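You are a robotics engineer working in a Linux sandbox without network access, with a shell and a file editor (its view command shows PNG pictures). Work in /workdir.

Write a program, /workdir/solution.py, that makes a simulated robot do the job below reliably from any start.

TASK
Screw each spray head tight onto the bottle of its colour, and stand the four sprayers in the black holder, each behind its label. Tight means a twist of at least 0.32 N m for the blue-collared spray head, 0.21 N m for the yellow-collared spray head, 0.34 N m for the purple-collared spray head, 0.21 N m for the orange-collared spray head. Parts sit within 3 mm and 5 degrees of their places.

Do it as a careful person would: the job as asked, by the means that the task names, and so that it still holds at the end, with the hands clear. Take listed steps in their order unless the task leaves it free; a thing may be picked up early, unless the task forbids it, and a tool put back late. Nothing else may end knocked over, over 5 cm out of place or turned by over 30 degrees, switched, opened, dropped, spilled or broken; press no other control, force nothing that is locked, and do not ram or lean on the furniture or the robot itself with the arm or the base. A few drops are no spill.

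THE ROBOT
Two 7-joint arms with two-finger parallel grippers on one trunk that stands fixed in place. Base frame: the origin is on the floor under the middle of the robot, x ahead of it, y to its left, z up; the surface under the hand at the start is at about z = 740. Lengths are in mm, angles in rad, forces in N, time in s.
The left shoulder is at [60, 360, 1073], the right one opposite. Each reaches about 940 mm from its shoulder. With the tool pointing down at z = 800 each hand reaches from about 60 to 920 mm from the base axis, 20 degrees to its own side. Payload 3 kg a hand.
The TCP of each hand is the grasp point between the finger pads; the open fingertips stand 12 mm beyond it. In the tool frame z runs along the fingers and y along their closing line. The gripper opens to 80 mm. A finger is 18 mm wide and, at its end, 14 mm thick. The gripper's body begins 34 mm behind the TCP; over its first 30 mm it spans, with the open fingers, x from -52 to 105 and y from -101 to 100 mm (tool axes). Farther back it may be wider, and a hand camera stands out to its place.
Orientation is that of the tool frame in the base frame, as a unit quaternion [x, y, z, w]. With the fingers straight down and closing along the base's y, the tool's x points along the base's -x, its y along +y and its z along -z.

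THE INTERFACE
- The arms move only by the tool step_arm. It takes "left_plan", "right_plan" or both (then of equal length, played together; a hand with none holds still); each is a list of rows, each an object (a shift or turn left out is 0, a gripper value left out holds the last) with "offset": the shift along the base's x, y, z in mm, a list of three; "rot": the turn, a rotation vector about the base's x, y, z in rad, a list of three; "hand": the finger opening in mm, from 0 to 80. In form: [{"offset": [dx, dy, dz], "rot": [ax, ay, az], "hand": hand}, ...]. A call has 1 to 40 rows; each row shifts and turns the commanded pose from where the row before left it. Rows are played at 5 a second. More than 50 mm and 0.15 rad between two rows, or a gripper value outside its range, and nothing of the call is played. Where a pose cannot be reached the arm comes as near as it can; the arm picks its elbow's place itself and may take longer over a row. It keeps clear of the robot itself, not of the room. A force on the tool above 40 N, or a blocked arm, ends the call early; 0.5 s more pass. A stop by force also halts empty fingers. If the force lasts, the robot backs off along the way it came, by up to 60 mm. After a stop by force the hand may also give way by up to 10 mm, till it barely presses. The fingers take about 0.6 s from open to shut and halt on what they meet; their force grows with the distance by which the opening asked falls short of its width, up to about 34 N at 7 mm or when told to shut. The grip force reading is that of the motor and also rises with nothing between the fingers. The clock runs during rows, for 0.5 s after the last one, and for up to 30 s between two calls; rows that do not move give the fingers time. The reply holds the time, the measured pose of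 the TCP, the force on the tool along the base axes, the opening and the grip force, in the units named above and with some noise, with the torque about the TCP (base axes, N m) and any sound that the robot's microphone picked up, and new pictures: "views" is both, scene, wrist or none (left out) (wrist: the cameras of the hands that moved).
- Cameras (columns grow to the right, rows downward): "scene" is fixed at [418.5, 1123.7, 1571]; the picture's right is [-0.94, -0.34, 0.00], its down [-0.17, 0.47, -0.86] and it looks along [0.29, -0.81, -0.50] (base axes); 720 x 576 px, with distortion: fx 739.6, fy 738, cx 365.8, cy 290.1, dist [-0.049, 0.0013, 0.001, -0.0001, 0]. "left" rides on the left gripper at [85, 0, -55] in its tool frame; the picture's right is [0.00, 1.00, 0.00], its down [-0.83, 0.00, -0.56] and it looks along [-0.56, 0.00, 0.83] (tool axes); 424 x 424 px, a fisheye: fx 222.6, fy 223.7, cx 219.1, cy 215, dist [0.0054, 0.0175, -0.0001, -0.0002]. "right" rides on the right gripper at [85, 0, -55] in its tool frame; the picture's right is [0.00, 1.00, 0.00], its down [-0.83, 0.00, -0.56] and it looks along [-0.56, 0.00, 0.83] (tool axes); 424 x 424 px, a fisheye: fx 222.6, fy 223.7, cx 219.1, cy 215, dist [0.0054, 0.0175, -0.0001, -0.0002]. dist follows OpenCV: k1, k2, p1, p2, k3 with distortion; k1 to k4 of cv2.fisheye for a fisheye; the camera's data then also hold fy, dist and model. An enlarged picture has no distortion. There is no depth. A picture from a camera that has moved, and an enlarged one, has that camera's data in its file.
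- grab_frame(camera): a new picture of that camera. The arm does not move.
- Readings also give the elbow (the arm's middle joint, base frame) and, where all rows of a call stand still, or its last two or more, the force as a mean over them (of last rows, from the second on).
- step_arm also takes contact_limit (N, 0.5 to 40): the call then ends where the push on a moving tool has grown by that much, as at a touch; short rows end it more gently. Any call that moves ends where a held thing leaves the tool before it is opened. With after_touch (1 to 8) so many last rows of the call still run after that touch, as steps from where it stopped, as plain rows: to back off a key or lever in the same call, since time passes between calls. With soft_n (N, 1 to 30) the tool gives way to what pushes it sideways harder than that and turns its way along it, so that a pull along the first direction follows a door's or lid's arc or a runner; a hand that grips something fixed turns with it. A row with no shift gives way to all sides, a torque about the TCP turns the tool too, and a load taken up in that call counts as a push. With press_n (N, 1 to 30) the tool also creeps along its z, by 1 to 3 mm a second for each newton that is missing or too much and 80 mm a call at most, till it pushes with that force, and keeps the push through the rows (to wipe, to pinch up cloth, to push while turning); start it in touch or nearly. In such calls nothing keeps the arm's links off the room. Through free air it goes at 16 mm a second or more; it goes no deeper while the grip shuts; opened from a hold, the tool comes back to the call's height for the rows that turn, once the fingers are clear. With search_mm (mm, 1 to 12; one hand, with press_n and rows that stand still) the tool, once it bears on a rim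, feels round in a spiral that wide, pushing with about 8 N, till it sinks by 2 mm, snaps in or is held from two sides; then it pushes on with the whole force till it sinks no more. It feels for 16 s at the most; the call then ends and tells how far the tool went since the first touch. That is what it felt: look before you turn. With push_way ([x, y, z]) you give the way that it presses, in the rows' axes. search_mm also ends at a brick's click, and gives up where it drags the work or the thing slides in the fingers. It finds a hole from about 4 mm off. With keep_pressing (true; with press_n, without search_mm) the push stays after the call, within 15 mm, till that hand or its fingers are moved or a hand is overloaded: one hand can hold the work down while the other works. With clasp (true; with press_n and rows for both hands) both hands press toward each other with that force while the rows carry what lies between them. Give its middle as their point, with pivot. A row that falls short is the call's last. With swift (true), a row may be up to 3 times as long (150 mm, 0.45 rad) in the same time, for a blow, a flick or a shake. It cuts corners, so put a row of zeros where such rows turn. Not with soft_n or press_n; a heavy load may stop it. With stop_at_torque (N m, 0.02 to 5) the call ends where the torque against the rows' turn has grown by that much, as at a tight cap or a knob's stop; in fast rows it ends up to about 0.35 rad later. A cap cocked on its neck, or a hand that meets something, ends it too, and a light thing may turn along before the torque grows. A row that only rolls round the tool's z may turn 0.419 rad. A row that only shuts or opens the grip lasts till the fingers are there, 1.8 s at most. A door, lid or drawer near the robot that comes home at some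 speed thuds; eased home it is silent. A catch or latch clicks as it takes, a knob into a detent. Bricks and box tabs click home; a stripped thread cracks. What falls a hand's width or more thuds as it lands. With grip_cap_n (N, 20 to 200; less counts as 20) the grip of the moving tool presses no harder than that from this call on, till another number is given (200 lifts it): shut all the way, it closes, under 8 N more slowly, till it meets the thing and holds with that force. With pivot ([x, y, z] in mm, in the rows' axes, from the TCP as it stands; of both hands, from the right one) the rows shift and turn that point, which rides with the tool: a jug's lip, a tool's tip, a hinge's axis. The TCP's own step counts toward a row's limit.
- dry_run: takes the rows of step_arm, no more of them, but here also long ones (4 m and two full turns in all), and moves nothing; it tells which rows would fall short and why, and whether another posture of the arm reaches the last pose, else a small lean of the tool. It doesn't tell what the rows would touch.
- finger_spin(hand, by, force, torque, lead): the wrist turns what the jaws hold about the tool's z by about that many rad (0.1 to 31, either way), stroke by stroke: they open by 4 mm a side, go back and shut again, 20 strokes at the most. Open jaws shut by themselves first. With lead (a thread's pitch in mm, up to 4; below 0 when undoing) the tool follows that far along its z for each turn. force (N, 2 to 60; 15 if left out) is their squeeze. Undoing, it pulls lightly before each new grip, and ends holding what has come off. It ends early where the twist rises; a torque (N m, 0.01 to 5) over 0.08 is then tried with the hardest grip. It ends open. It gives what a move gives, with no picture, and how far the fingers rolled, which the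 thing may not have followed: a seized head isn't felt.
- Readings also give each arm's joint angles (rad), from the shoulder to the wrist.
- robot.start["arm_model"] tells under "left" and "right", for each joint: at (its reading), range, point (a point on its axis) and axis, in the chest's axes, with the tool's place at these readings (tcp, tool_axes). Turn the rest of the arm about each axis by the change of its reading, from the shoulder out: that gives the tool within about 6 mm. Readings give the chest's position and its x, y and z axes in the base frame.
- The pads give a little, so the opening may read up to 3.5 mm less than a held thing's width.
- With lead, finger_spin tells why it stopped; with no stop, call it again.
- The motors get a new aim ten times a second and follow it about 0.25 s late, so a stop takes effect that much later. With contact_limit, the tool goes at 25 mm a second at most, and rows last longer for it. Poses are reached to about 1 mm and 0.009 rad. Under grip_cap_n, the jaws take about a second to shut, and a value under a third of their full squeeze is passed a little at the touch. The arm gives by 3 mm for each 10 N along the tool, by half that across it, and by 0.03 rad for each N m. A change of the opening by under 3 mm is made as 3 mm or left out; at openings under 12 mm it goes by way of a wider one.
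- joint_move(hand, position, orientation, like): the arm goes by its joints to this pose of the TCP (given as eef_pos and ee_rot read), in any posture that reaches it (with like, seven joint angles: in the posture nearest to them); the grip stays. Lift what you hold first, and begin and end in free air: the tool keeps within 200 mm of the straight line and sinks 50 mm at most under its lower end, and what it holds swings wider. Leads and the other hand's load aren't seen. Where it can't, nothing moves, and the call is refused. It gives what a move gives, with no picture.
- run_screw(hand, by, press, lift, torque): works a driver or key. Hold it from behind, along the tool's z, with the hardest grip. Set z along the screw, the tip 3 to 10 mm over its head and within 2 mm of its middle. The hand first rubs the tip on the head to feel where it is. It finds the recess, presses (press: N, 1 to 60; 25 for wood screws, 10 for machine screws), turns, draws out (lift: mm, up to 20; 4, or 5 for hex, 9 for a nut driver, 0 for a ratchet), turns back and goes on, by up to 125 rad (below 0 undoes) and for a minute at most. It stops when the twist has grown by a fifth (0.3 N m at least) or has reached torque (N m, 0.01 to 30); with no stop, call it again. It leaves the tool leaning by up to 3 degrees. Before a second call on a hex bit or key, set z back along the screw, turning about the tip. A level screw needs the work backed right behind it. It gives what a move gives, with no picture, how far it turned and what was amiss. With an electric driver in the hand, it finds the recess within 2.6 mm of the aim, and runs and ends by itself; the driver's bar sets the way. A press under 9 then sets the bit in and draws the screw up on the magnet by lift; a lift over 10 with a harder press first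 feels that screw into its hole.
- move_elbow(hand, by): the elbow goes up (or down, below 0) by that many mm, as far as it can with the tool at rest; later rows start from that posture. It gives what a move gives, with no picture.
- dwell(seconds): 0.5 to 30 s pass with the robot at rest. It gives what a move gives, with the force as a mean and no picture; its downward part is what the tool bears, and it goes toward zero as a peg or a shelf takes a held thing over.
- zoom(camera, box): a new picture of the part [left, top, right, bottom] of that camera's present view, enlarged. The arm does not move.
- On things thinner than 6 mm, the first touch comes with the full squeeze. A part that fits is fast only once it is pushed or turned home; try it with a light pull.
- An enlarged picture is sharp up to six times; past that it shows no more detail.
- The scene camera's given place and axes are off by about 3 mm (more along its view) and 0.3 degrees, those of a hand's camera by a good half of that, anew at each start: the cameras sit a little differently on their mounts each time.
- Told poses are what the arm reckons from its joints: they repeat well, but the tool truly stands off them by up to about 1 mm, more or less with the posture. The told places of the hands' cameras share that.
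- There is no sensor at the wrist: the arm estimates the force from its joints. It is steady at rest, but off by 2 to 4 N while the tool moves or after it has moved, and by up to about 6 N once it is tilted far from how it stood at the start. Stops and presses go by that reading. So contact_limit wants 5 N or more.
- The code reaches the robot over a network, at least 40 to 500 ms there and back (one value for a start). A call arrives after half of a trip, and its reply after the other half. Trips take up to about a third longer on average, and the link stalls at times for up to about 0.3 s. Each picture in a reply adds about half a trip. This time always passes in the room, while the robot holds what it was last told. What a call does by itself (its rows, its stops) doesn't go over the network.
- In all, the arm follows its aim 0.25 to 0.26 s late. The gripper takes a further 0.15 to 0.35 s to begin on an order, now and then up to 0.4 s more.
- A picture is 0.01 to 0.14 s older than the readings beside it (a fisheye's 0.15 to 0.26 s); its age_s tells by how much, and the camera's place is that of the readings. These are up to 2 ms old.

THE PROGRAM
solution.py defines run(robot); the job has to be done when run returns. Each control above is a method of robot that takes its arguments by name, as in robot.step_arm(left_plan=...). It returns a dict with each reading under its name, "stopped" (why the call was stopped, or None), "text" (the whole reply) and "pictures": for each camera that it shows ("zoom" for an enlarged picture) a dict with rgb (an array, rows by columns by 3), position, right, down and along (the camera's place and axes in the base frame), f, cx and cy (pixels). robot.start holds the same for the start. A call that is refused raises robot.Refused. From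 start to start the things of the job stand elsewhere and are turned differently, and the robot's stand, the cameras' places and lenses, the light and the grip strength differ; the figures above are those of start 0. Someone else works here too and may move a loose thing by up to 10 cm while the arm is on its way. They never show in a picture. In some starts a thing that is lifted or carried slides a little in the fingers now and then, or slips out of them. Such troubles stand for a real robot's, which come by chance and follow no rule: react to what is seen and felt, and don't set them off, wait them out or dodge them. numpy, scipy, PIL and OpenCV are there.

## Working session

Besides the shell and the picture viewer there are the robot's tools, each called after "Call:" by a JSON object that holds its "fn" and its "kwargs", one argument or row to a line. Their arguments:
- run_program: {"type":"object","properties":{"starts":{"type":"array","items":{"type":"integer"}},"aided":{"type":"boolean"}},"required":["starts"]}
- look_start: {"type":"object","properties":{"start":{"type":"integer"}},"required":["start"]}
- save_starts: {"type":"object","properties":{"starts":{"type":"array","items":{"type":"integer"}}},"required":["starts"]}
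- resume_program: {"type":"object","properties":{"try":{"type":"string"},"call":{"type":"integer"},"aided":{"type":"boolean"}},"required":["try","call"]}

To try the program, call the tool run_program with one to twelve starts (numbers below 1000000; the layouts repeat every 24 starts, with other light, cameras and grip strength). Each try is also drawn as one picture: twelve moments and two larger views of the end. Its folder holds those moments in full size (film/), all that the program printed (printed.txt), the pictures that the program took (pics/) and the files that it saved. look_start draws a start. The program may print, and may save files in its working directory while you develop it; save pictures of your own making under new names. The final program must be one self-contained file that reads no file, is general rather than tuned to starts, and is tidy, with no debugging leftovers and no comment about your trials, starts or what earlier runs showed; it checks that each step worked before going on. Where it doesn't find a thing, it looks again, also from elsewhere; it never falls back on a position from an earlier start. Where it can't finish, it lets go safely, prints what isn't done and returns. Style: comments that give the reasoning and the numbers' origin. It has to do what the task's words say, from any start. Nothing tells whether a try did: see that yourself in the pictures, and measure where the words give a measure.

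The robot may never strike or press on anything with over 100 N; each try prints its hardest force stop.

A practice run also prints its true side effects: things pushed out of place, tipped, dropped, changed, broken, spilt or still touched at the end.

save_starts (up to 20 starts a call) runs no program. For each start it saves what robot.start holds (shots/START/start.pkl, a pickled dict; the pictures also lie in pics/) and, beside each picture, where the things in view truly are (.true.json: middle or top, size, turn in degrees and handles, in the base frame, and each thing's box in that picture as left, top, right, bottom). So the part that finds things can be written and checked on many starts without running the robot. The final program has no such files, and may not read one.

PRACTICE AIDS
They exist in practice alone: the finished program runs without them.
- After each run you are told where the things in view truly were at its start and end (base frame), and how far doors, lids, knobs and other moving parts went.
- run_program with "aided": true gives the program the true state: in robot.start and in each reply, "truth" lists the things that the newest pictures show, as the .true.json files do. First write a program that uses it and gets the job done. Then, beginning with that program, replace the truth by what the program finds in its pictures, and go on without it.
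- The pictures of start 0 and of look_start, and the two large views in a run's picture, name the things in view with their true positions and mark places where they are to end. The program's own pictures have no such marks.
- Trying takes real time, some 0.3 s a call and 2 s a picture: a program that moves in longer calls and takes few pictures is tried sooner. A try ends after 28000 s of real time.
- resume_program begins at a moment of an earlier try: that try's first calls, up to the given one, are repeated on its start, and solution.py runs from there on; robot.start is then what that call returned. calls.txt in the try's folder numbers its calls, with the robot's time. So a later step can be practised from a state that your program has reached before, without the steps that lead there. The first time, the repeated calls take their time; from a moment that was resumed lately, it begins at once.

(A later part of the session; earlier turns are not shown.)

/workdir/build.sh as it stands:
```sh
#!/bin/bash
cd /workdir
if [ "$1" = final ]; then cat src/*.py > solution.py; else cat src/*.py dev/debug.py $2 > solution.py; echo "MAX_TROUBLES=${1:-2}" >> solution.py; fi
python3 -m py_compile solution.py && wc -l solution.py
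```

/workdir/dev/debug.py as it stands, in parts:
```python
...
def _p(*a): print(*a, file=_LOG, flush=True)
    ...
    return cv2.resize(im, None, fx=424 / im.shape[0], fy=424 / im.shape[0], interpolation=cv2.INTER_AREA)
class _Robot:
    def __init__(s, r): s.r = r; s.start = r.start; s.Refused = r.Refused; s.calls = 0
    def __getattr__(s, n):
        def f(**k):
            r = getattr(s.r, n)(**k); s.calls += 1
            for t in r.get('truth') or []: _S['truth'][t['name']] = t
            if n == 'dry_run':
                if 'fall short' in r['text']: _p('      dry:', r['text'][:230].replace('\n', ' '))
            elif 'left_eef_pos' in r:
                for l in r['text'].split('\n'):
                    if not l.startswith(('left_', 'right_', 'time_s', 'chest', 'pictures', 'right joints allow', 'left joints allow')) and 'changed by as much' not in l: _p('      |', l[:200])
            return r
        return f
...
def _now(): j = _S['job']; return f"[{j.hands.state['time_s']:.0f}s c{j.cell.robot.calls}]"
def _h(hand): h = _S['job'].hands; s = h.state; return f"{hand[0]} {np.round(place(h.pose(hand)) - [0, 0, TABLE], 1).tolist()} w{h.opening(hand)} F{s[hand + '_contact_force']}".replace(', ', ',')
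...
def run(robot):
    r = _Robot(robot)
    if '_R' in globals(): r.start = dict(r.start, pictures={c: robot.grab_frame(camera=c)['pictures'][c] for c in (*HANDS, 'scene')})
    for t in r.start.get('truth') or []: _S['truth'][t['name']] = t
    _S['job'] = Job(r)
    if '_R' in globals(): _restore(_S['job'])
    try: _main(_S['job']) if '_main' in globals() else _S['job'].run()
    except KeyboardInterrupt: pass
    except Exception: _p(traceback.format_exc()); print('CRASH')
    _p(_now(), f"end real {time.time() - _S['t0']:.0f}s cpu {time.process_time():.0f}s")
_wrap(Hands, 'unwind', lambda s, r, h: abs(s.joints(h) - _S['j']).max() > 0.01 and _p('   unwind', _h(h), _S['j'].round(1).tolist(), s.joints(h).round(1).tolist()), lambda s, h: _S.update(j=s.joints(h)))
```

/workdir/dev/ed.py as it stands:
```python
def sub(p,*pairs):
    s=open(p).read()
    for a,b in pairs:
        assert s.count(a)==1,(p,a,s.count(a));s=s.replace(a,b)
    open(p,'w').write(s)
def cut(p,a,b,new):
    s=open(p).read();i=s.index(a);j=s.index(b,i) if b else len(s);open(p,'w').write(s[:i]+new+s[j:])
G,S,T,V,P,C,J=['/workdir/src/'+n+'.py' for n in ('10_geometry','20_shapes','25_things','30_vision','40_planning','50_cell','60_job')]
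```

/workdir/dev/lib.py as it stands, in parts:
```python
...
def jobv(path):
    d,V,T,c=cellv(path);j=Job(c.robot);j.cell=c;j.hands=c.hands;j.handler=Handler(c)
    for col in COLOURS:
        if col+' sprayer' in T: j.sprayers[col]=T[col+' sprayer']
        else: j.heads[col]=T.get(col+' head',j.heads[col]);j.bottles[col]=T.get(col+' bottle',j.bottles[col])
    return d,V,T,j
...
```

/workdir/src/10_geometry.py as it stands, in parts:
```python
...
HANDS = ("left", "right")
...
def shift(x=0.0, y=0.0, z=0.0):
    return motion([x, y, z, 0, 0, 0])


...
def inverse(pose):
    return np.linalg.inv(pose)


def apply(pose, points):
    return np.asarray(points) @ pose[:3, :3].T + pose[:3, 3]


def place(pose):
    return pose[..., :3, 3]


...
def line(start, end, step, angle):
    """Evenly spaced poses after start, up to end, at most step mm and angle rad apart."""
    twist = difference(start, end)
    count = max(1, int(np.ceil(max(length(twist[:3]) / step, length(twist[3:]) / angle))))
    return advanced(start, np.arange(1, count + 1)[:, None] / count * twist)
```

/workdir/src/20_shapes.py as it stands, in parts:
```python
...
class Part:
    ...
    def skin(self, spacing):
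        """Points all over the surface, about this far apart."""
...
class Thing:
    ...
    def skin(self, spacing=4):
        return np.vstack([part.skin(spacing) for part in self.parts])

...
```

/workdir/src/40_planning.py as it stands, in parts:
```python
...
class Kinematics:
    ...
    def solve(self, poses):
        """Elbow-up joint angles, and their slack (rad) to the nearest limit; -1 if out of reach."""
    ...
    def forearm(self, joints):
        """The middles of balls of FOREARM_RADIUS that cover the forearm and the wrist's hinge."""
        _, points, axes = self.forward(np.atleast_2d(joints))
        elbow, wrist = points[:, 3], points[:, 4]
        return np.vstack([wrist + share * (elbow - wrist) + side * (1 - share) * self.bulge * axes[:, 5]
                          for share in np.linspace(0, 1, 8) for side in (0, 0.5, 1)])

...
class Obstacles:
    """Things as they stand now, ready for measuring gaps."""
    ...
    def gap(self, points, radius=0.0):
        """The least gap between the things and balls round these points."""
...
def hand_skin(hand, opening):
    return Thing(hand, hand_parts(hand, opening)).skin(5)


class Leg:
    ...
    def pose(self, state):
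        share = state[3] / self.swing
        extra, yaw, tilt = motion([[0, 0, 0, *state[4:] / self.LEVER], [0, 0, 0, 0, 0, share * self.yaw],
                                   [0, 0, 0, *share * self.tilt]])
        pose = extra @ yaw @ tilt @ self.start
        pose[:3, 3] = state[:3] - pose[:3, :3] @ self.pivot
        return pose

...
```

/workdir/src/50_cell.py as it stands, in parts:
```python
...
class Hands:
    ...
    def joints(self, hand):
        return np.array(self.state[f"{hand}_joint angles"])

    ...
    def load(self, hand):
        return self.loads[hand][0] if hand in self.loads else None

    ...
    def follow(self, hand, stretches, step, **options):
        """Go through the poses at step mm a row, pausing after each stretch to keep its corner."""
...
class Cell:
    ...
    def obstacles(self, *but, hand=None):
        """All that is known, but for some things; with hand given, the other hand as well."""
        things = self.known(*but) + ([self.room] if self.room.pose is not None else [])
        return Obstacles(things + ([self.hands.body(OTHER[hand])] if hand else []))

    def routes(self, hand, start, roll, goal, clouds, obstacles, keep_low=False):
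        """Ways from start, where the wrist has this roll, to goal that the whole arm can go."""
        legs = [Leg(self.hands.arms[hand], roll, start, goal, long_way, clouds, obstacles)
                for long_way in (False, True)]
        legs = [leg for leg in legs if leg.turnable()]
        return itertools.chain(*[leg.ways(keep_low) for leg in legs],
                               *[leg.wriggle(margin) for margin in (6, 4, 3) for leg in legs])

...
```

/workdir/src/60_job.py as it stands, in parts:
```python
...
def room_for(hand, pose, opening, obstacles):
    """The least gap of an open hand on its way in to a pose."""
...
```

```bash
cd /workdir && cat > /tmp/t.py <<'E'
exec(open('/workdir/dev/lib.py').read())
for r,vs_ in (('027_start39',(25,26,59)),('027_start26',(76,))):
  for v in vs_:
    d,V,T,j=jobv(f'runs/{r}/v{v:03d}.pkl');h=j.hands;p=h.pose('right');a=h.arms['right']
    s=60 if '39' in r else -45
    print(r,v,h.joints('right'),p[:3,2],*a.solve([p,p@shift(z=s)]),sep='\n  ')
for r,rg in (('027_start26',range(68,77)),('027_start41',range(50,70))):
  for v in rg:
    try: d=pickle.load(open(f'runs/{r}/v{v:03d}.pkl','rb'))
    except: break
    t=d['truth']['blue-collared spray head'];print(v,d['things'],t['centre'],t['yaw'])
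E
python3 /tmp/t.py; grep "find" runs/027_start39/trace.txt runs/027_start36/trace.txt | cut -c1-200; cat dev/q.py
```

```text
027_start39
  25
  [ 0.8   0.79  0.17  1.34 -0.19  0.77  1.31]
  [ 0.17  0.2  -0.97]
  [[ 0.92  0.78  0.    1.34 -0.03  0.76  1.23]
 [ 0.92  0.93 -0.    1.23 -0.03  0.72  1.23]]
  [0.79 0.68]
027_start39
  26
  [ 0.8   0.79  0.17  1.33 -0.21  0.8   1.31]
  [ 0.17  0.17 -0.97]
  [[ 0.92  0.78 -0.    1.33 -0.05  0.78  1.23]
 [ 0.92  0.92 -0.    1.23 -0.04  0.74  1.23]]
  [0.78 0.68]
027_start39
  59
  [ 0.58  0.9   0.54  1.23 -0.65  0.97 -2.67]
  [ 0.22  0.09 -0.97]
  [[ 0.94  0.82 -0.01  1.25 -0.14  0.87 -2.89]
 [ 0.93  0.95 -0.02  1.17 -0.14  0.82 -2.89]]
  [0.7  0.62]
027_start26
  76
  [ 0.39  1.19  0.36  1.02 -0.01  2.52 -2.81]
  [-0.86 -0.51 -0.01]
  [[ 0.58  1.15  0.05  1.02  0.12  2.53 -2.99]
 [ 0.6   1.73  0.38  0.55  0.01  3.12 -2.74]]
  [ 0.47 -1.  ]
68 ['orange sprayer', 'holder'] [684.0, -37.0, 843.0] 179.0
69 ['orange sprayer', 'holder'] [684.0, -37.0, 843.0] 179.0
70 ['purple bottle'] [684.0, -37.0, 843.0] 179.0
71 ['purple bottle'] [684.0, -37.0, 843.0] 179.0
72 ['purple bottle'] [684.0, -37.0, 843.0] 179.0
73 ['purple head'] [684.0, -37.0, 843.0] 179.0
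74 ['purple head'] [684.0, -37.0, 843.0] 179.0
75 ['purple head', 'purple bottle'] [684.0, -37.0, 843.0] 179.0
76 ['purple head', 'purple bottle'] [684.0, -37.0, 843.0] 179.0
50 ['blue sprayer', 'holder'] [671.0, 213.0, 850.0] 180.0
51 ['blue sprayer', 'holder'] [784.0, 213.0, 884.0] -179.0
52 ['blue sprayer', 'holder'] [785.0, 213.0, 847.0] -179.0
53 ['blue sprayer', 'holder'] [786.0, 212.0, 843.0] 180.0
54 ['blue sprayer'] [786.0, 212.0, 843.0] 180.0
55 ['blue sprayer', 'holder'] [787.0, 213.0, 845.0] -180.0
56 ['blue sprayer', 'holder'] [786.0, 213.0, 843.0] 180.0
57 ['purple bottle'] [786.0, 213.0, 843.0] 180.0
58 ['purple bottle'] [786.0, 212.0, 843.0] -173.0
59 ['purple bottle'] [786.0, 212.0, 843.0] -173.0
60 ['purple head'] [786.0, 212.0, 843.0] -173.0
61 ['purple head', 'purple bottle'] [786.0, 212.0, 843.0] -173.0
62 ['purple head', 'purple bottle'] [786.0, 212.0, 843.0] -173.0
63 ['purple sprayer'] [786.0, 212.0, 843.0] -173.0
64 ['purple sprayer'] [786.0, 212.0, 843.0] -173.0
65 ['purple sprayer'] [786.0, 212.0, 843.0] -173.0
66 ['purple sprayer'] [786.0, 212.0, 843.0] -173.0
67 ['purple sprayer'] [786.0, 212.0, 843.0] -173.0
68 ['purple sprayer', 'holder'] [786.0, 212.0, 843.0] -173.0
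69 ['purple sprayer', 'holder'] [786.0, 212.0, 843.0] -173.0
runs/027_start39/trace.txt:   v1 c17 find True blue bottle (697.7,296.0,-0.0) a100 l0.0 q0.33 eb[-2.3,-1.0,0.7] y-90 t0
runs/027_start39/trace.txt:   v2 c17 find True yellow bottle (631.2,67.4,-0.1) a1 l0.0 q0.98 eb[-1.8,-0.6,0.2] y-86 t0
runs/027_start39/trace.txt:   v3 c17 find True purple bottle (928.8,143.8,-0.1) a19 l0.0 q0.97 eb[-3.2,-1.2,0.6] y-16 t0
runs/027_start39/trace.txt:   v4 c25 find True orange bottle (577.4,304.7,9.5) a104 l15.6 q0.96 eb[-10.3,-7.6,7.1] y-117 t0
runs/027_start39/trace.txt:   v5 c28 find True blue head (814.5,-301.8,126.9) a92 l0.0 q0.12 eh[1.0,-0.1,-0.1] y-90 t0
runs/027_start39/trace.txt:   v6 c31 find True yellow head (602.6,-302.1,127.5) a90 l0.2 q0.04 eh[-0.5,-0.4,0.5] y-90 t0
runs/027_start39/trace.txt:   v7 c34 find True purple head (673.6,-301.9,127.3) a91 l0.2 q0.08 eh[0.1,-0.2,0.4] y-90 t0
runs/027_start39/trace.txt:   v8 c37 find True orange head (743.8,-301.9,127.3) a91 l0.2 q0.24 eh[0.4,-0.3,0.2] y-90 t0
runs/027_start39/trace.txt:[1044s c554] TROUBLE the right hand finds no way to [ 608. -219. 1106.] < run run survey look_out watch travel
runs/027_start36/trace.txt:   v1 c17 find True blue bottle (602.7,-6.4,-0.0) a-102 l0.0 q0.95 eb[-2.3,-0.4,0.7] y-176 t0
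runs/027_start36/trace.txt:   v2 c17 find True yellow bottle (525.9,-214.3,-0.1) a-82 l0.0 q0.98 eb[-2.0,-0.3,0.2] y-109 t0
runs/027_start36/trace.txt:   v3 c17 find True purple bottle (833.4,-40.9,-0.1) a-17 l0.0 q0.32 eb[-2.6,-1.9,0.7] y-74 t0
runs/027_start36/trace.txt:   v4 c17 find True orange bottle (473.3,6.6,-0.0) a176 l0.0 q0.97 eb[-2.7,-1.4,0.2] y-94 t0
runs/027_start36/trace.txt:   v5 c26 find False blue head None q0.39
runs/027_start36/trace.txt:   v6 c29 find True yellow head (502.0,-603.0,126.8) a90 l0.5 q0.08 eh[-0.9,-1.5,-0.3] y-90 t0
runs/027_start36/trace.txt:   v7 c32 find True purple head (573.4,-603.0,127.0) a91 l0.6 q0.08 eh[0.1,-1.6,-0.2] y-90 t0
runs/027_start36/trace.txt:   v8 c35 find True orange head (643.9,-603.3,126.9) a92 l0.9 q0.24 eh[0.5,-2.0,-0.3] y-90 t0
runs/027_start36/trace.txt:   v9 c51 find False blue head None q0.08
runs/027_start36/trace.txt:   v10 c61 find True blue head (776.3,-575.3,46.9) a134 l64.8 q0.17 eh[59.3,-4.4,-4.1] y147 t101
runs/027_start36/trace.txt:   v30 c233 find True blue head (730.8,-547.3,19.7) a-33 l101.1 q0.33 eh[-3.1,0.5,0.4] y147 t101
runs/027_start36/trace.txt:[472s c265] TROUBLE the right hand finds no way to [ 493. -461.  775.] < mount fetch transfer set_down travel
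# q.py run n n n : refit and draw matched/unmatched
exec(open('/workdir/dev/lib.py').read())
ims=[];run=None;K=1.1
for a in sys.argv[1:]:
    if 'start' in a: run=a;continue
    if a[0]=='k': K=float(a[1:]);continue
    d,V,T,c=cellv(f'/workdir/runs/{run}/v{int(a):03d}.pkl');th=[T[x] for x in d['things'] if x in T]
    if th:
        r=fit({t:c.doubt(t) for t in th},V,c.in_sight(),15)
        print(a,' | '.join(f"{t.name} {desc(t.pose)} q{r[t]:.2f}{err(t,d['truth'])}" for t in th))
    ims+=[drawq(v,th,c.in_sight(),k=K*424/v.size[1]) for v in V]
cv2.imwrite('/workdir/pics/m.jpg',vs([hs(ims[i:i+3]) for i in range(0,len(ims),3)]))
```

```bash
cd /workdir && grep -n "" runs/027_start39/calls.txt | sed -n 538,552p | cut -c1-330; tail -8 runs/027_start39/trace.txt | cut -c1-100,150-300;  rm -f pics/m.jpg; python3 dev/q.py 027_start39 4 25 59
```

```text
538:538 1022.2 s step_arm
539:539 1023.9 s step_arm
540:540 1024.3 s dry_run
541:541 1033.2 s step_arm
542:542 1035.8 s step_arm
543:543 1036.1 s zoom
544:544 1038.0 s step_arm
545:545 1039.0 s step_arm
546:546 1040.1 s step_arm
547:547 1042.2 s step_arm
548:548 1044.1 s step_arm
549:549 1044.5 s dry_run
550:550 1045.0 s dry_run
551:551 1045.5 s dry_run
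552:552 1046.6 s dry_run
      dry: right hand would fall short: row 2, 3, 4, 5, 6, 7, 8, 9, 10, 11, 12, 13, 14, 15, 16, 17, e shoulder); short by 26.0 mm and 0.209 rad; another posture of the arm reaches the last pos
      dry: right hand would fall short: row 2, 3, 4, 5, 6, 7, 8, 9, 10, 11, 12, 13, 14, 15, 16, 17, e shoulder); short by 26.0 mm and 0.209 rad; another posture of the arm reaches the last pos
      dry: right hand would fall short: row 2, 3, 4, 5, 6, 7, 8, 9, 10, 11, 12, 13, 14, 15, 16, 17, e shoulder); short by 26.0 mm and 0.209 rad; another posture of the arm reaches the last pos
      dry: right hand would fall short: row 2, 3, 4, 5, 6, 8, 9, 10, 11, 12, 13, 14, 15, 16, 17, 18,2: joint 4 at its end (1 is at the shoulder); short by 20.0 mm and 0.157 rad; another postur
      dry: right hand would fall short: row 1, 2, 3, 4, 5, 6 (row 1: joint 4 at its end (1 is at the posture of the arm reaches the last pose)
      dry: right hand would fall short: row 1, 2, 3, 4, 5, 6, 8, 9, 10, 11, 12, 13, 14, 15, 16, 17, ow 1: joint 4 at its end (1 is at the shoulder); short by 20.0 mm and 0.017 rad; another pos
[1044s c554] TROUBLE the right hand finds no way to [ 608. -219. 1106.] < run run survey look_out wa
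[1044s c554] end real 1053s cpu 66s
4 orange bottle (577.4,304.7,749.5) head 105.2 lean 15.6 q0.96 eb[-10.3,-7.5,7.1] y-117 t0
25 orange bottle (571.0,300.3,740.5) head 103.3 lean 2.3 q0.84 eb[-4.8,-0.2,0.7] y-117 t0
59 orange bottle (583.2,281.9,740.2) head 101.0 lean 0.0 q0.91 eb[0.2,2.9,0.4] y-107 t0
```

View /workdir/pics/m.jpg

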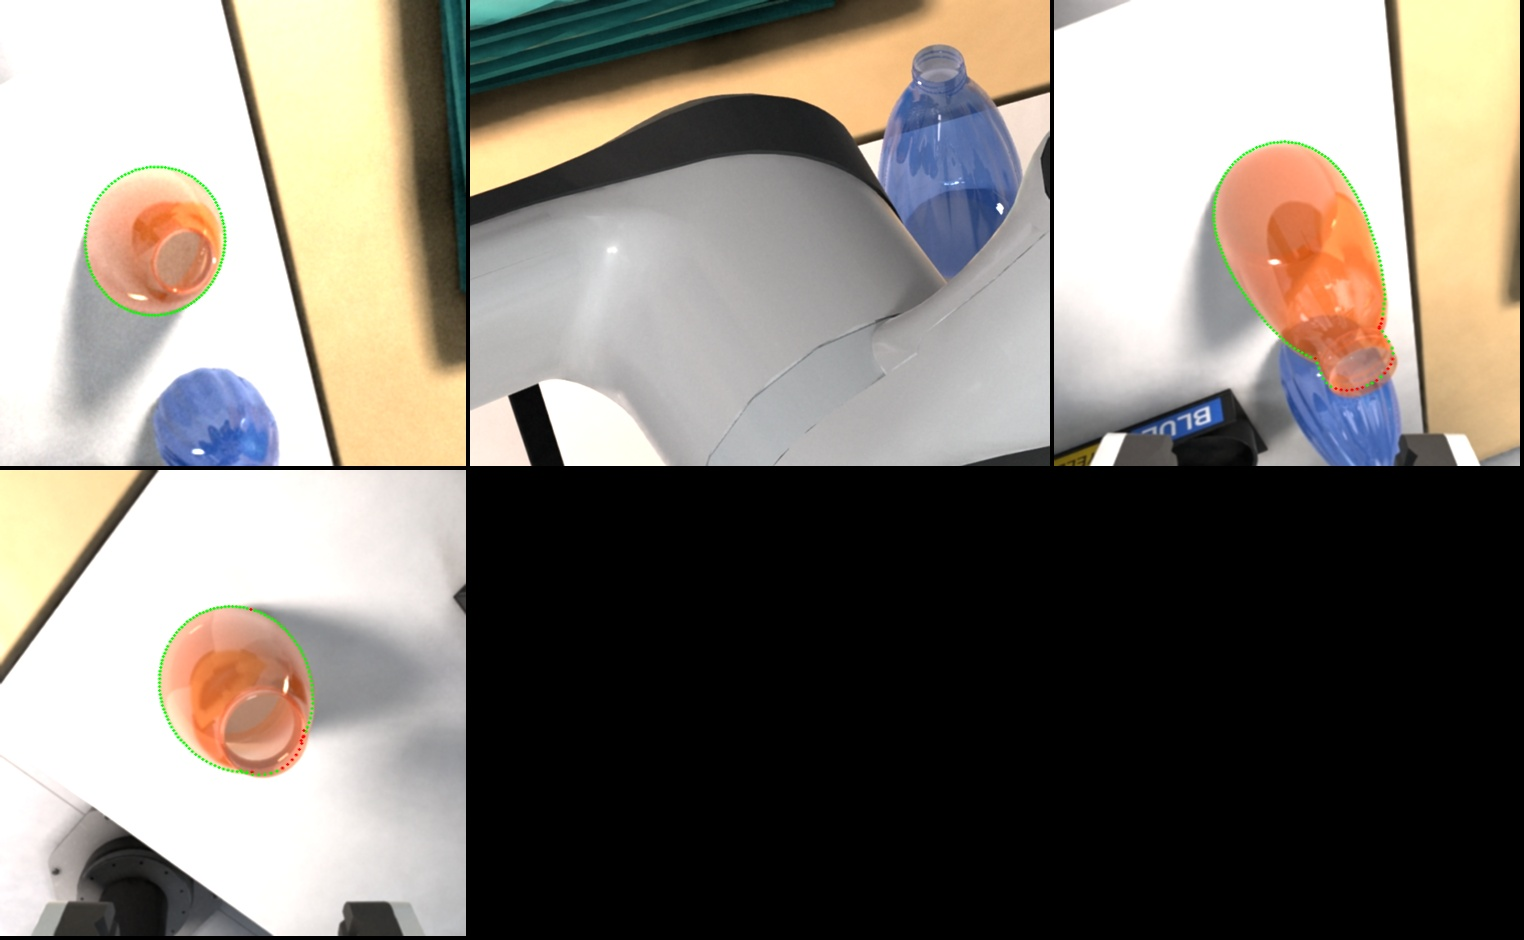

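```bash
cd /workdir && grep -A5 "c479\] transfer" runs/027_start41/trace.txt | cut -c1-200; cat > /tmp/t.py <<'E'
exec(open('/workdir/dev/lib.py').read())
d,V,T,j=jobv('runs/027_start41/v057.pkl');h=j.hands;a=h.arms['left'];print(a.low,a.high,h.arms['right'].low,h.arms['right'].high)
d2,V2,T2,j2=jobv('runs/027_start41/v058.pkl')
b=T['purple bottle'];g=h.pose('left')@shift(z=60);hold=inverse(b.pose)@g;start=shift(z=12)@g;goal=j2.hands.pose('left')
print(start[:3],goal[:3],h.joints('left'),j2.hands.joints('left'),sep='\n')
cl=[hand_skin('left',26),apply(inverse(hold),b.skin())];ob=Obstacles([T['blue sprayer']])
print('pick gap',room_for('left',g,56,ob),ob.gap(a.forearm(h.joints('left')),55))
for k in range(3):
  st,m=next(j.cell.routes('left',start,h.joints('left')[6],goal,cl,j.cell.obstacles(b,hand='left'),True))
  print(m,[place(s[-1]) for s in st])
  print([(round(ob.gap(apply(p,cl[0]))),round(ob.gap(apply(p,cl[1]))),round(ob.gap(a.forearm(a.solve(p)[0]),55))) for p in sum(st,[])])
d,V,T,j=jobv('runs/027_start26/v076.pkl');h=j.hands;a=h.arms['right'];ob=Obstacles([T['blue sprayer']])
for s in (0,20,45):
  p=shift(z=-17)@h.pose('right')@shift(z=-s);print(ob.gap(apply(p,hand_skin('right',42))),ob.gap(a.forearm(a.solve(p)[0]),55))
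E
python3 /tmp/t.py
```

```text
[865s c479] transfer purple bottle
   v57 c485 l purple bottle (950.5,345.2,-0.2) a-12 l0.0 q0.97 eb[-0.5,0.2,0.5] y-64 t0
   grip purple bottle l [950.4,344.6,137.5] w25.7 F[2.1,-1.5,0.5] tilt 50 [0.2, 1.2, -0.3, 1.1, 0.1, 0.1, 0.3]
   v58 c494 l purple bottle (594.4,-27.7,10.7) a-150 l0.1 q0.96 eb[0.3,0.3,-0.5] y158 t0
   lower True l [597.1,-28.3,138.1] w25.7 F[1.0,-2.1,2.1] (596.3,-28.5,-0.5) a-150 l0.1
   v59 c499 l purple bottle (596.3,-28.6,-0.1) a-150 l0.0 q0.96 eb[0.3,0.4,0.6] y158 t0
[-2.86 -1.73 -2.86  0.55 -2.86 -0.58 -3.65] [2.86 1.73 2.86 3.04 2.86 3.12 2.08] [-2.86 -1.73 -2.86  0.55 -2.86 -0.58 -3.65] [2.86 1.73 2.86 3.04 2.86 3.12 2.08]
[[ -0.64  -0.13   0.76 946.7 ]
 [ -0.09   0.99   0.1  342.87]
 [ -0.77  -0.    -0.64 889.27]]
[[  0.42   0.77  -0.48 594.8 ]
 [  0.5   -0.64  -0.59 -27.7 ]
 [ -0.76   0.    -0.65 889.3 ]]
[ 0.26  0.94 -0.3   1.46  0.05 -0.08  0.26]
[-0.44  1.22  1.17  1.62 -0.25  1.06 -1.67]
pick gap 25.898794260732643 14.814524038512815
6 [array([944.27, 343.08, 889.14]), array([941.13, 341.65, 883.4 ]), array([925.82, 343.8 , 881.46]), array([ 925.82,  343.8 , 1109.28]), array([ 594.8,  -27.7, 1109.3]), array([594.8, -27.7, 889.3])]
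[(34, 40, 1), (33, 40, 10), (40, 40, 18), (25, 40, 3), (34, 40, 2), (34, 40, 36), (40, 40, 40), (40, 40, 40), (40, 40, 40), (40, 40, 40), (40, 40, 40), (40, 40, 40), (40, 40, 40), (40, 40, 40), (40, 40, 40), (40, 40, 40), (40, 39, 40), (40, 39, 40), (40, 39, 40), (40, 40, 40), (40, 40, 40), (40, 40, 40), (40, 40, 40), (40, 40, 40), (40, 40, 40), (40, 40, 40), (40, 40, 40), (40, 40, 40), (40, 40, 40), (40, 40, 40), (40, 40, 40), (40, 40, 40), (40, 40, 40)]
6 [array([884.9 , 340.7 , 889.26]), array([ 884.9 ,  340.7 , 1109.27]), array([ 594.8,  -27.7, 1109.3]), array([594.8, -27.7, 889.3])]
[(28, 40, 18), (17, 40, 22), (36, 40, 26), (40, 40, 40), (40, 40, 40), (40, 40, 40), (40, 40, 40), (40, 40, 40), (40, 40, 40), (40, 40, 40), (40, 40, 40), (40, 40, 40), (40, 39, 40), (40, 39, 40), (40, 39, 40), (40, 40, 40), (40, 40, 40), (40, 40, 40), (40, 40, 40), (40, 40, 40), (40, 40, 40), (40, 40, 40), (40, 40, 40), (40, 40, 40), (40, 40, 40), (40, 40, 40), (40, 40, 40), (40, 40, 40), (40, 40, 40), (40, 40, 40)]
10 [array([569.71, 383.17, 889.28]), array([594.8, -27.7, 889.3])]
[(20, 40, 3), (29, 40, 18), (31, 40, 40), (39, 40, 40), (40, 40, 40), (40, 40, 40), (40, 40, 40), (40, 40, 40), (40, 40, 40), (40, 40, 40), (40, 40, 40), (40, 40, 40), (40, 40, 40), (40, 40, 40), (40, 40, 40), (40, 40, 40), (40, 40, 40), (40, 40, 40), (35, 40, 40), (40, 40, 40), (40, 40, 40), (40, 40, 40), (40, 40, 40)]
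26.90034683189086 7.7046475059991195
27.061236670353143 1.8451604316322232
21.133008350151286 40.0
```

```bash
cd /workdir && cat > /tmp/e.py <<'E'
exec(open('/workdir/dev/ed.py').read())
sub('/workdir/dev/debug.py',("""            r = getattr(s.r, n)(**k); s.calls += 1
""","""            r = getattr(s.r, n)(**k); s.calls += 1
            if n in ('step_arm', 'joint_move', 'move_elbow'): _MOVES.append((s.calls, n, k, {a: b for a, b in r.items() if a.startswith(HANDS) or a in ('stopped', 'time_s')}))
"""),("class _Robot:","_MOVES = []\nclass _Robot:"),
("""    _p(_now(), f"end real""","""    pickle.dump(_MOVES, open('moves.pkl', 'wb'))
    _p(_now(), f"end real"""))
E
python3 /tmp/e.py; cat > /tmp/x.py <<'E'
def _main(job):
    h=job.hands;r=job.cell.robot
    def show(tag): _p(tag,_h('right'),h.joints('right').tolist(),h.state['right_elbow'])
    show('start')
    p=h.pose('right')
    for s in (8,16,25,35):
        h.follow('right',[[p@shift(z=s)]],20);show(s)
    _p(h.state['text'])
    for s in (0,-40):
        h.follow('right',[[p@shift(z=s)]],20);show(s)
    _p(r.dry_run(right_plan=[{'offset':[0,0,30]}]*3)['text'])
    _p(r.dry_run(right_plan=[{'offset':[0,-40,0]}]*3)['text'])
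    h.state=r.move_elbow(hand='right',by=100);show('elbow')
    _p(r.dry_run(right_plan=[{'offset':[0,0,30]}]*3)['text'])
    for s in (0,25):
        h.follow('right',[[p@shift(z=s)]],20);show(s)
E
python3 dev/mk.py runs/027_start39/v059.pkl > /tmp/r.py; ./build.sh 5 "/tmp/r.py /tmp/x.py"
```

```text
2124 solution.py
```

Call:
{"fn": "resume_program", "kwargs": {
  "try": "027_start39",
  "call": 543
}}

```text
start 39: the program ran to its end; ended at 1053 s after 15 calls; force stops 0; side effects: none; picture: runs/028_start39/film.png
truly, at the start (base frame, mm): blue bottle middle [700.0, 297.0, 809.0], turned -90.0 degrees; yellow bottle middle [633.0, 68.0, 811.0], turned -86.0 degrees; purple bottle middle [932.0, 145.0, 809.0], turned -16.0 degrees; orange bottle middle [573.0, 300.0, 811.0], turned -117.0 degrees; blue-collared spray head middle [813.0, -285.0, 839.0], turned -90.0 degrees; yellow-collared spray head middle [603.0, -285.0, 839.0], turned -90.0 degrees; purple-collared spray head middle [673.0, -285.0, 839.0], turned -90.0 degrees; orange-collared spray head middle [743.0, -285.0, 839.0], turned -90.0 degrees; yellow trigger middle [603.0, -257.0, 885.0], turned to -0.0 degrees (shut 0.0, open 20.0); purple trigger middle [673.0, -257.0, 885.0], turned to -0.0 degrees (shut 0.0, open 20.0); orange trigger middle [743.0, -257.0, 885.0], turned to -0.0 degrees (shut 0.0, open 20.0); blue trigger middle [813.0, -257.0, 885.0], turned to -0.0 degrees (shut 0.0, open 20.0); lane divider middle [648.0, -575.0, 775.0], turned -90.0 degrees
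truly, at the end (base frame, mm): blue bottle middle [768.0, 163.0, 813.0], turned -132.0 degrees; yellow bottle middle [768.0, 63.0, 815.0], turned -88.0 degrees; purple bottle middle [767.0, -38.0, 813.0], turned -64.0 degrees; orange bottle middle [583.0, 279.0, 811.0], turned -107.0 degrees; blue-collared spray head middle [785.0, 163.0, 843.0], turned -180.0 degrees; yellow-collared spray head middle [785.0, 63.0, 846.0], turned -179.0 degrees; purple-collared spray head middle [784.0, -38.0, 843.0], turned -179.0 degrees; orange-collared spray head middle [743.0, -285.0, 839.0], turned -90.0 degrees; blue trigger middle [813.0, 163.0, 889.0], turned to -0.0 degrees (shut 0.0, open 20.0); yellow trigger middle [813.0, 64.0, 892.0], turned to -0.0 degrees (shut 0.0, open 20.0); folded teal t-shirt middle [567.0, 628.0, 788.0], turned -90.0 degrees; folded teal t-shirt middle [566.0, 623.0, 769.0], turned -89.0 degrees; folded teal t-shirt middle [562.0, 628.0, 750.0], turned -91.0 degrees; purple trigger middle [812.0, -37.0, 889.0], turned to -0.0 degrees (shut 0.0, open 20.0)
truly, parts that move: yellow trigger turns from 0 (shut) to 20 (open) degrees: -0 at the start, -0 to -0 on the way, -0 at the end; purple trigger turns from 0 (shut) to 20 (open) degrees: -0 at the start, -0 to -0 on the way, -0 at the end; orange trigger turns from 0 (shut) to 20 (open) degrees: -0 at the start, -0 to -0 on the way, -0 at the end; blue trigger turns from 0 (shut) to 20 (open) degrees: -0 at the start, -0 to -0 on the way, -0 at the end
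```

```bash
cd /workdir && cat runs/028*/trace.txt | cut -c1-400
```

```text
start r [544.5,264.9,193.3] w56.3 F[0.5,-1.6,-1.4] [0.578, 0.897, 0.539, 1.225, -0.649, 0.974, -2.667] [280.8, -166.0, 1215.0]
8 r [545.9,265.3,186.0] w56.3 F[1.9,-0.7,-1.6] [0.581, 0.911, 0.536, 1.218, -0.654, 0.967, -2.667] [282.1, -163.9, 1211.0]
16 r [547.9,266.5,177.5] w56.3 F[0.9,-1.4,-0.2] [0.585, 0.929, 0.529, 1.206, -0.658, 0.958, -2.667] [282.9, -161.9, 1204.9]
25 r [550.0,266.8,168.7] w56.3 F[0.9,-0.2,-0.9] [0.59, 0.948, 0.524, 1.196, -0.663, 0.951, -2.667] [285.0, -160.2, 1199.1]
35 r [551.8,268.1,159.6] w56.3 F[1.1,0.2,-1.7] [0.595, 0.969, 0.518, 1.182, -0.667, 0.942, -2.669] [285.9, -157.0, 1193.0]
time_s: 1043.6
left_eef_pos: [516.1, 561.1, 1161.0]
left_ee_rot: [0.631, 0.739, -0.153, 0.181]
left_contact_force: [-0.1, 1.0, 0.9]
left_mean force: [-0.12, 1.02, 1.04]
left_ft_torque: [0.0, 0.11, -0.09]
left_grip_width: 40.4
left_grip_force: 0.1
left_joint angles: [0.216, -0.133, -0.757, 1.962, 0.356, 1.463, -2.014]
left_elbow: [89.0, 412.1, 1393.9]
right_eef_pos: [551.8, 268.1, 899.6]
right_ee_rot: [0.922, 0.369, 0.117, -0.001]
right_contact_force: [1.1, 0.2, -1.7]
right_mean force: [1.1, 0.05, -1.44]
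right_ft_torque: [-0.03, 0.15, 0.07]
right_grip_width: 56.3
right_grip_force: 0.1
right_joint angles: [0.595, 0.969, 0.518, 1.182, -0.667, 0.942, -2.669]
right_elbow: [285.9, -157.0, 1193.0]
right joints allow a turn about the tool's z of: [5.236, -1.047]
chest position: [-0.1, -0.1, 1072.9]
chest axes: [[1.0, 0.0, 0.0], [0.0, 1.0, 0.0], [0.0, 0.0, 1.0]]
0 r [544.6,265.1,193.1] w56.3 F[0.0,-0.5,0.3] [0.579, 0.899, 0.539, 1.222, -0.649, 0.976, -2.669] [281.2, -165.0, 1214.0]
-40 r [535.8,261.2,232.0] w56.3 F[0.7,-0.7,-1.1] [0.562, 0.824, 0.564, 1.257, -0.625, 1.018, -2.672] [273.2, -174.2, 1236.1]
every row is in reach
every row is in reach
      | right hand out of reach, approached as far as the arm can: row 1
elbow r [535.9,261.1,232.0] w56.3 F[0.1,-1.0,-0.7] [0.63, 0.794, 0.454, 1.264, -0.531, 0.99, -2.71] [263.0, -167.0, 1241.0]
every row is in reach
0 r [544.8,265.3,193.6] w56.3 F[-0.1,-1.2,-0.9] [0.642, 0.871, 0.435, 1.227, -0.553, 0.948, -2.707] [271.1, -157.9, 1218.9]
25 r [550.3,266.7,168.7] w56.3 F[0.0,-0.5,-0.7] [0.649, 0.922, 0.422, 1.203, -0.565, 0.923, -2.705] [276.0, -153.0, 1204.0]
[1053s c12] end real 707s cpu 1s
```

```bash
cd /workdir && cat > dev/sh.py <<'E'
import re,glob,sys,numpy as np
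np.set_printoptions(precision=1,suppress=True)
CY=dict(orange=-150,purple=-50,yellow=50,blue=150);R=[]
N=r'\((-?[\d.]+),(-?[\d.]+),(-?[\d.]+)\)'
import pickle
for r in sys.argv[1:]:
  for f in sorted(glob.glob(f'/workdir/runs/{r}*/trace.txt')):
    L=open(f).read().split('\n')
    for i,l in enumerate(L):
      if 'DONE' in l:
        col=l.split()[1];k=i-2
        while not L[k].startswith('   v'): k-=1
        def rel(line,p=None):
            d=pickle.load(open(f.replace('trace.txt','v%03d.pkl'%int(line.split()[0][1:])),'rb'));H=d['poses']['holder'];cup=(H@[0,CY[col],0,1])[:2]
            tr=d['truth'].get(col+' bottle');t=np.array(tr['centre'][:2]) if tr else np.zeros(2)
            return (d['poses'][col+' sprayer'][:2,3] if p is None else p)-cup,(t-[18,13]+25)%50-25
        p=np.array(re.findall(N,L[i-2])[0],float)[:2]
        a,_=rel(L[k],p);b,t=rel(L[i-1]);R.append([a,b,t])
        if np.hypot(*b)>1.8: print(f[14:25],col,'pred',a,'seen',b,'true',t)
R=np.array(R);print(len(R));np.set_printoptions(precision=2)
for n,x in (('pred',R[:,0]),('seen',R[:,1]),('true',R[:,2]),('seen-pred',R[:,1]-R[:,0]),('true-pred',R[:,2]-R[:,0]),('true-seen',R[:,2]-R[:,1])): print(n,x.mean(0),x.std(0),np.hypot(*x.T).max().round(1))
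E
python3 dev/sh.py 026 027; grep -A22 "c631\] shelve" runs/027_start25/trace.txt | cut -c1-220
```

```text
026_start1/ purple pred [-0.3  1.3] seen [-0.5  2.2] true [0. 1.]
027_start25 purple pred [-0.1  0.5] seen [-0.7  2.4] true [0. 0.]
027_start25 purple pred [-1.1  0.7] seen [-1.6  2.2] true [-1.  0.]
027_start32 purple pred [0.  1.4] seen [-1.8  0.7] true [-2.  1.]
027_start32 orange pred [-0.7 -1.6] seen [-0.1 -2. ] true [ 0. -2.]
027_start36 orange pred [ 1.1 -0.4] seen [ 1.6 -1.3] true [ 2. -2.]
73
pred [ 0.03 -0.01] [0.71 0.71] 2.0
seen [0.16 0.08] [0.77 0.86] 2.7
true [ 0.19 -0.37] [0.82 0.88] 3.2
seen-pred [0.13 0.09] [0.47 0.56] 2.0
true-pred [ 0.16 -0.36] [0.54 0.58] 2.1
true-seen [ 0.03 -0.45] [0.39 0.65] 2.5
[1037s c631] shelve purple sprayer
   v77 c636 r purple sprayer (548.9,-333.1,-0.0) a-65 l0.0 q0.94 eb[-0.1,0.9,0.7] y65 t0 eh[-0.1,1.7,0.5] y115 t0
   grip purple sprayer r [549.0,-333.1,179.4] w14.4 F[0.4,-0.9,0.9] tilt 0 [0.3, 0.1, -0.3, 2.4, 0.0, 0.6, 1.2]
   v78 c644 r purple sprayer (603.9,-286.7,12.0) a1 l0.4 q0.97 eb[-0.6,0.4,-0.2] y131 t0 eh[-0.6,0.7,0.4] y-180 t0 | holder (716.5,-238.0,-0.2) a0 l0.0 q0.88
   v79 c648 r purple sprayer (719.2,-287.5,46.6) a-0 l0.1 q0.84 eb[2.2,0.3,1.3] y129 t0 eh[1.9,0.2,1.1] y179 t0 | holder (720.3,-239.7,-0.2) a-0 l0.0 q0.88
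   v80 c652 r purple sprayer (717.4,-290.0,6.3) a-0 l0.3 q0.97 eb[-1.5,0.3,-1.0] y129 t0 eh[-1.7,0.3,-0.3] y179 t0 | holder (716.4,-236.8,-0.2) a0 l0.0 q0.88
   lower True r [716.2,-287.1,183.5] w14.4 F[1.4,0.7,0.5] (716.3,-286.3,3.7) a0 l0.3
   v81 c658 r purple sprayer (718.5,-286.4,4.0) a-1 l0.0 q0.96 eb[0.5,0.6,0.7] y130 t0 eh[0.2,0.4,0.5] y179 t0 | holder (719.3,-238.8,-0.2) a-0 l0.0 q0.82
   DONE purple sprayer off 2.52
[1074s c658] shelve purple sprayer
   v82 c661 r purple sprayer (716.3,-286.6,4.0) a-1 l0.0 q0.94 eb[-1.7,0.4,0.8] y130 t0 eh[-2.0,0.1,0.5] y179 t0
   grip purple sprayer r [716.2,-286.4,184.2] w14.4 F[2.5,0.3,0.1] tilt 0 [0.2, 0.5, -0.1, 1.8, 0.1, 0.9, 0.1]
   v83 c669 r purple sprayer (719.2,-288.1,6.9) a-0 l0.3 q0.97 eb[-1.4,-0.2,-0.4] y130 t0 eh[-1.5,-0.2,0.3] y179 t0 | holder (716.3,-237.1,-0.2) a0 l0.0 q0.83
   lower True r [715.4,-286.5,184.2] w14.4 F[1.9,0.9,0.4] (715.3,-286.4,3.3) a-0 l0.3
   v84 c677 r purple sprayer (717.3,-286.3,4.0) a-1 l0.0 q0.96 eb[0.3,0.7,0.7] y130 t0 eh[-0.0,0.5,0.5] y179 t0 | holder (718.9,-238.5,-0.2) a-0 l0.0 q0.85
   DONE purple sprayer off 2.73
[1096s c677] shelve purple sprayer
   v85 c678 r purple sprayer (715.3,-286.4,4.0) a-1 l0.0 q0.94 eb[-1.7,0.6,0.8] y130 t0 eh[-2.0,0.3,0.5] y179 t0
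   grip purple sprayer r [715.6,-286.2,183.8] w14.4 F[0.3,0.6,-0.9] tilt 0 [0.2, 0.5, -0.1, 1.8, 0.1, 0.9, 0.1]
   v86 c684 r purple sprayer (718.7,-287.8,7.0) a-0 l0.4 q0.97 eb[-0.9,0.0,-0.3] y130 t0 eh[-0.9,-0.1,0.4] y179 t0 | holder (716.4,-236.9,-0.2) a0 l0.0 q0.84
   lower True r [716.5,-287.5,183.9] w14.4 F[1.0,-1.7,-0.5] (717.2,-288.6,3.8) a-1 l0.3
   v87 c692 r purple sprayer (719.4,-288.4,4.0) a-1 l0.0 q0.97 eb[0.4,-0.4,0.7] y129 t0 eh[0.1,0.4,0.5] y179 t0 | holder (718.7,-238.3,-0.2) a-0 l0.0 q0.86
   DONE purple sprayer off 0.78
```

```bash
cd /workdir && rm -f pics/m.jpg; python3 dev/q.py 027_start25 80 81 027_start36 5 k0.8 9 10
```

```text
80 purple sprayer (717.4,-290.0,746.3) head -0.3 lean 0.3 q0.97 eb[-1.5,0.3,-1.0] y129 t0 eh[-1.8,0.4,-0.2] y179 t0 | holder (716.3,-236.7,739.9) head 0.1 lean 0.1 q0.87
81 purple sprayer (718.5,-286.4,744.0) head -0.6 lean 0.0 q0.96 eb[0.5,0.6,0.7] y130 t0 eh[0.2,0.4,0.5] y179 t0 | holder (719.3,-238.8,739.8) head -0.0 lean 0.0 q0.83
10 blue head (784.2,-579.3,778.9) head 139.5 lean 61.6 q0.52 eh[65.2,-8.3,-13.1] y147 t101
```

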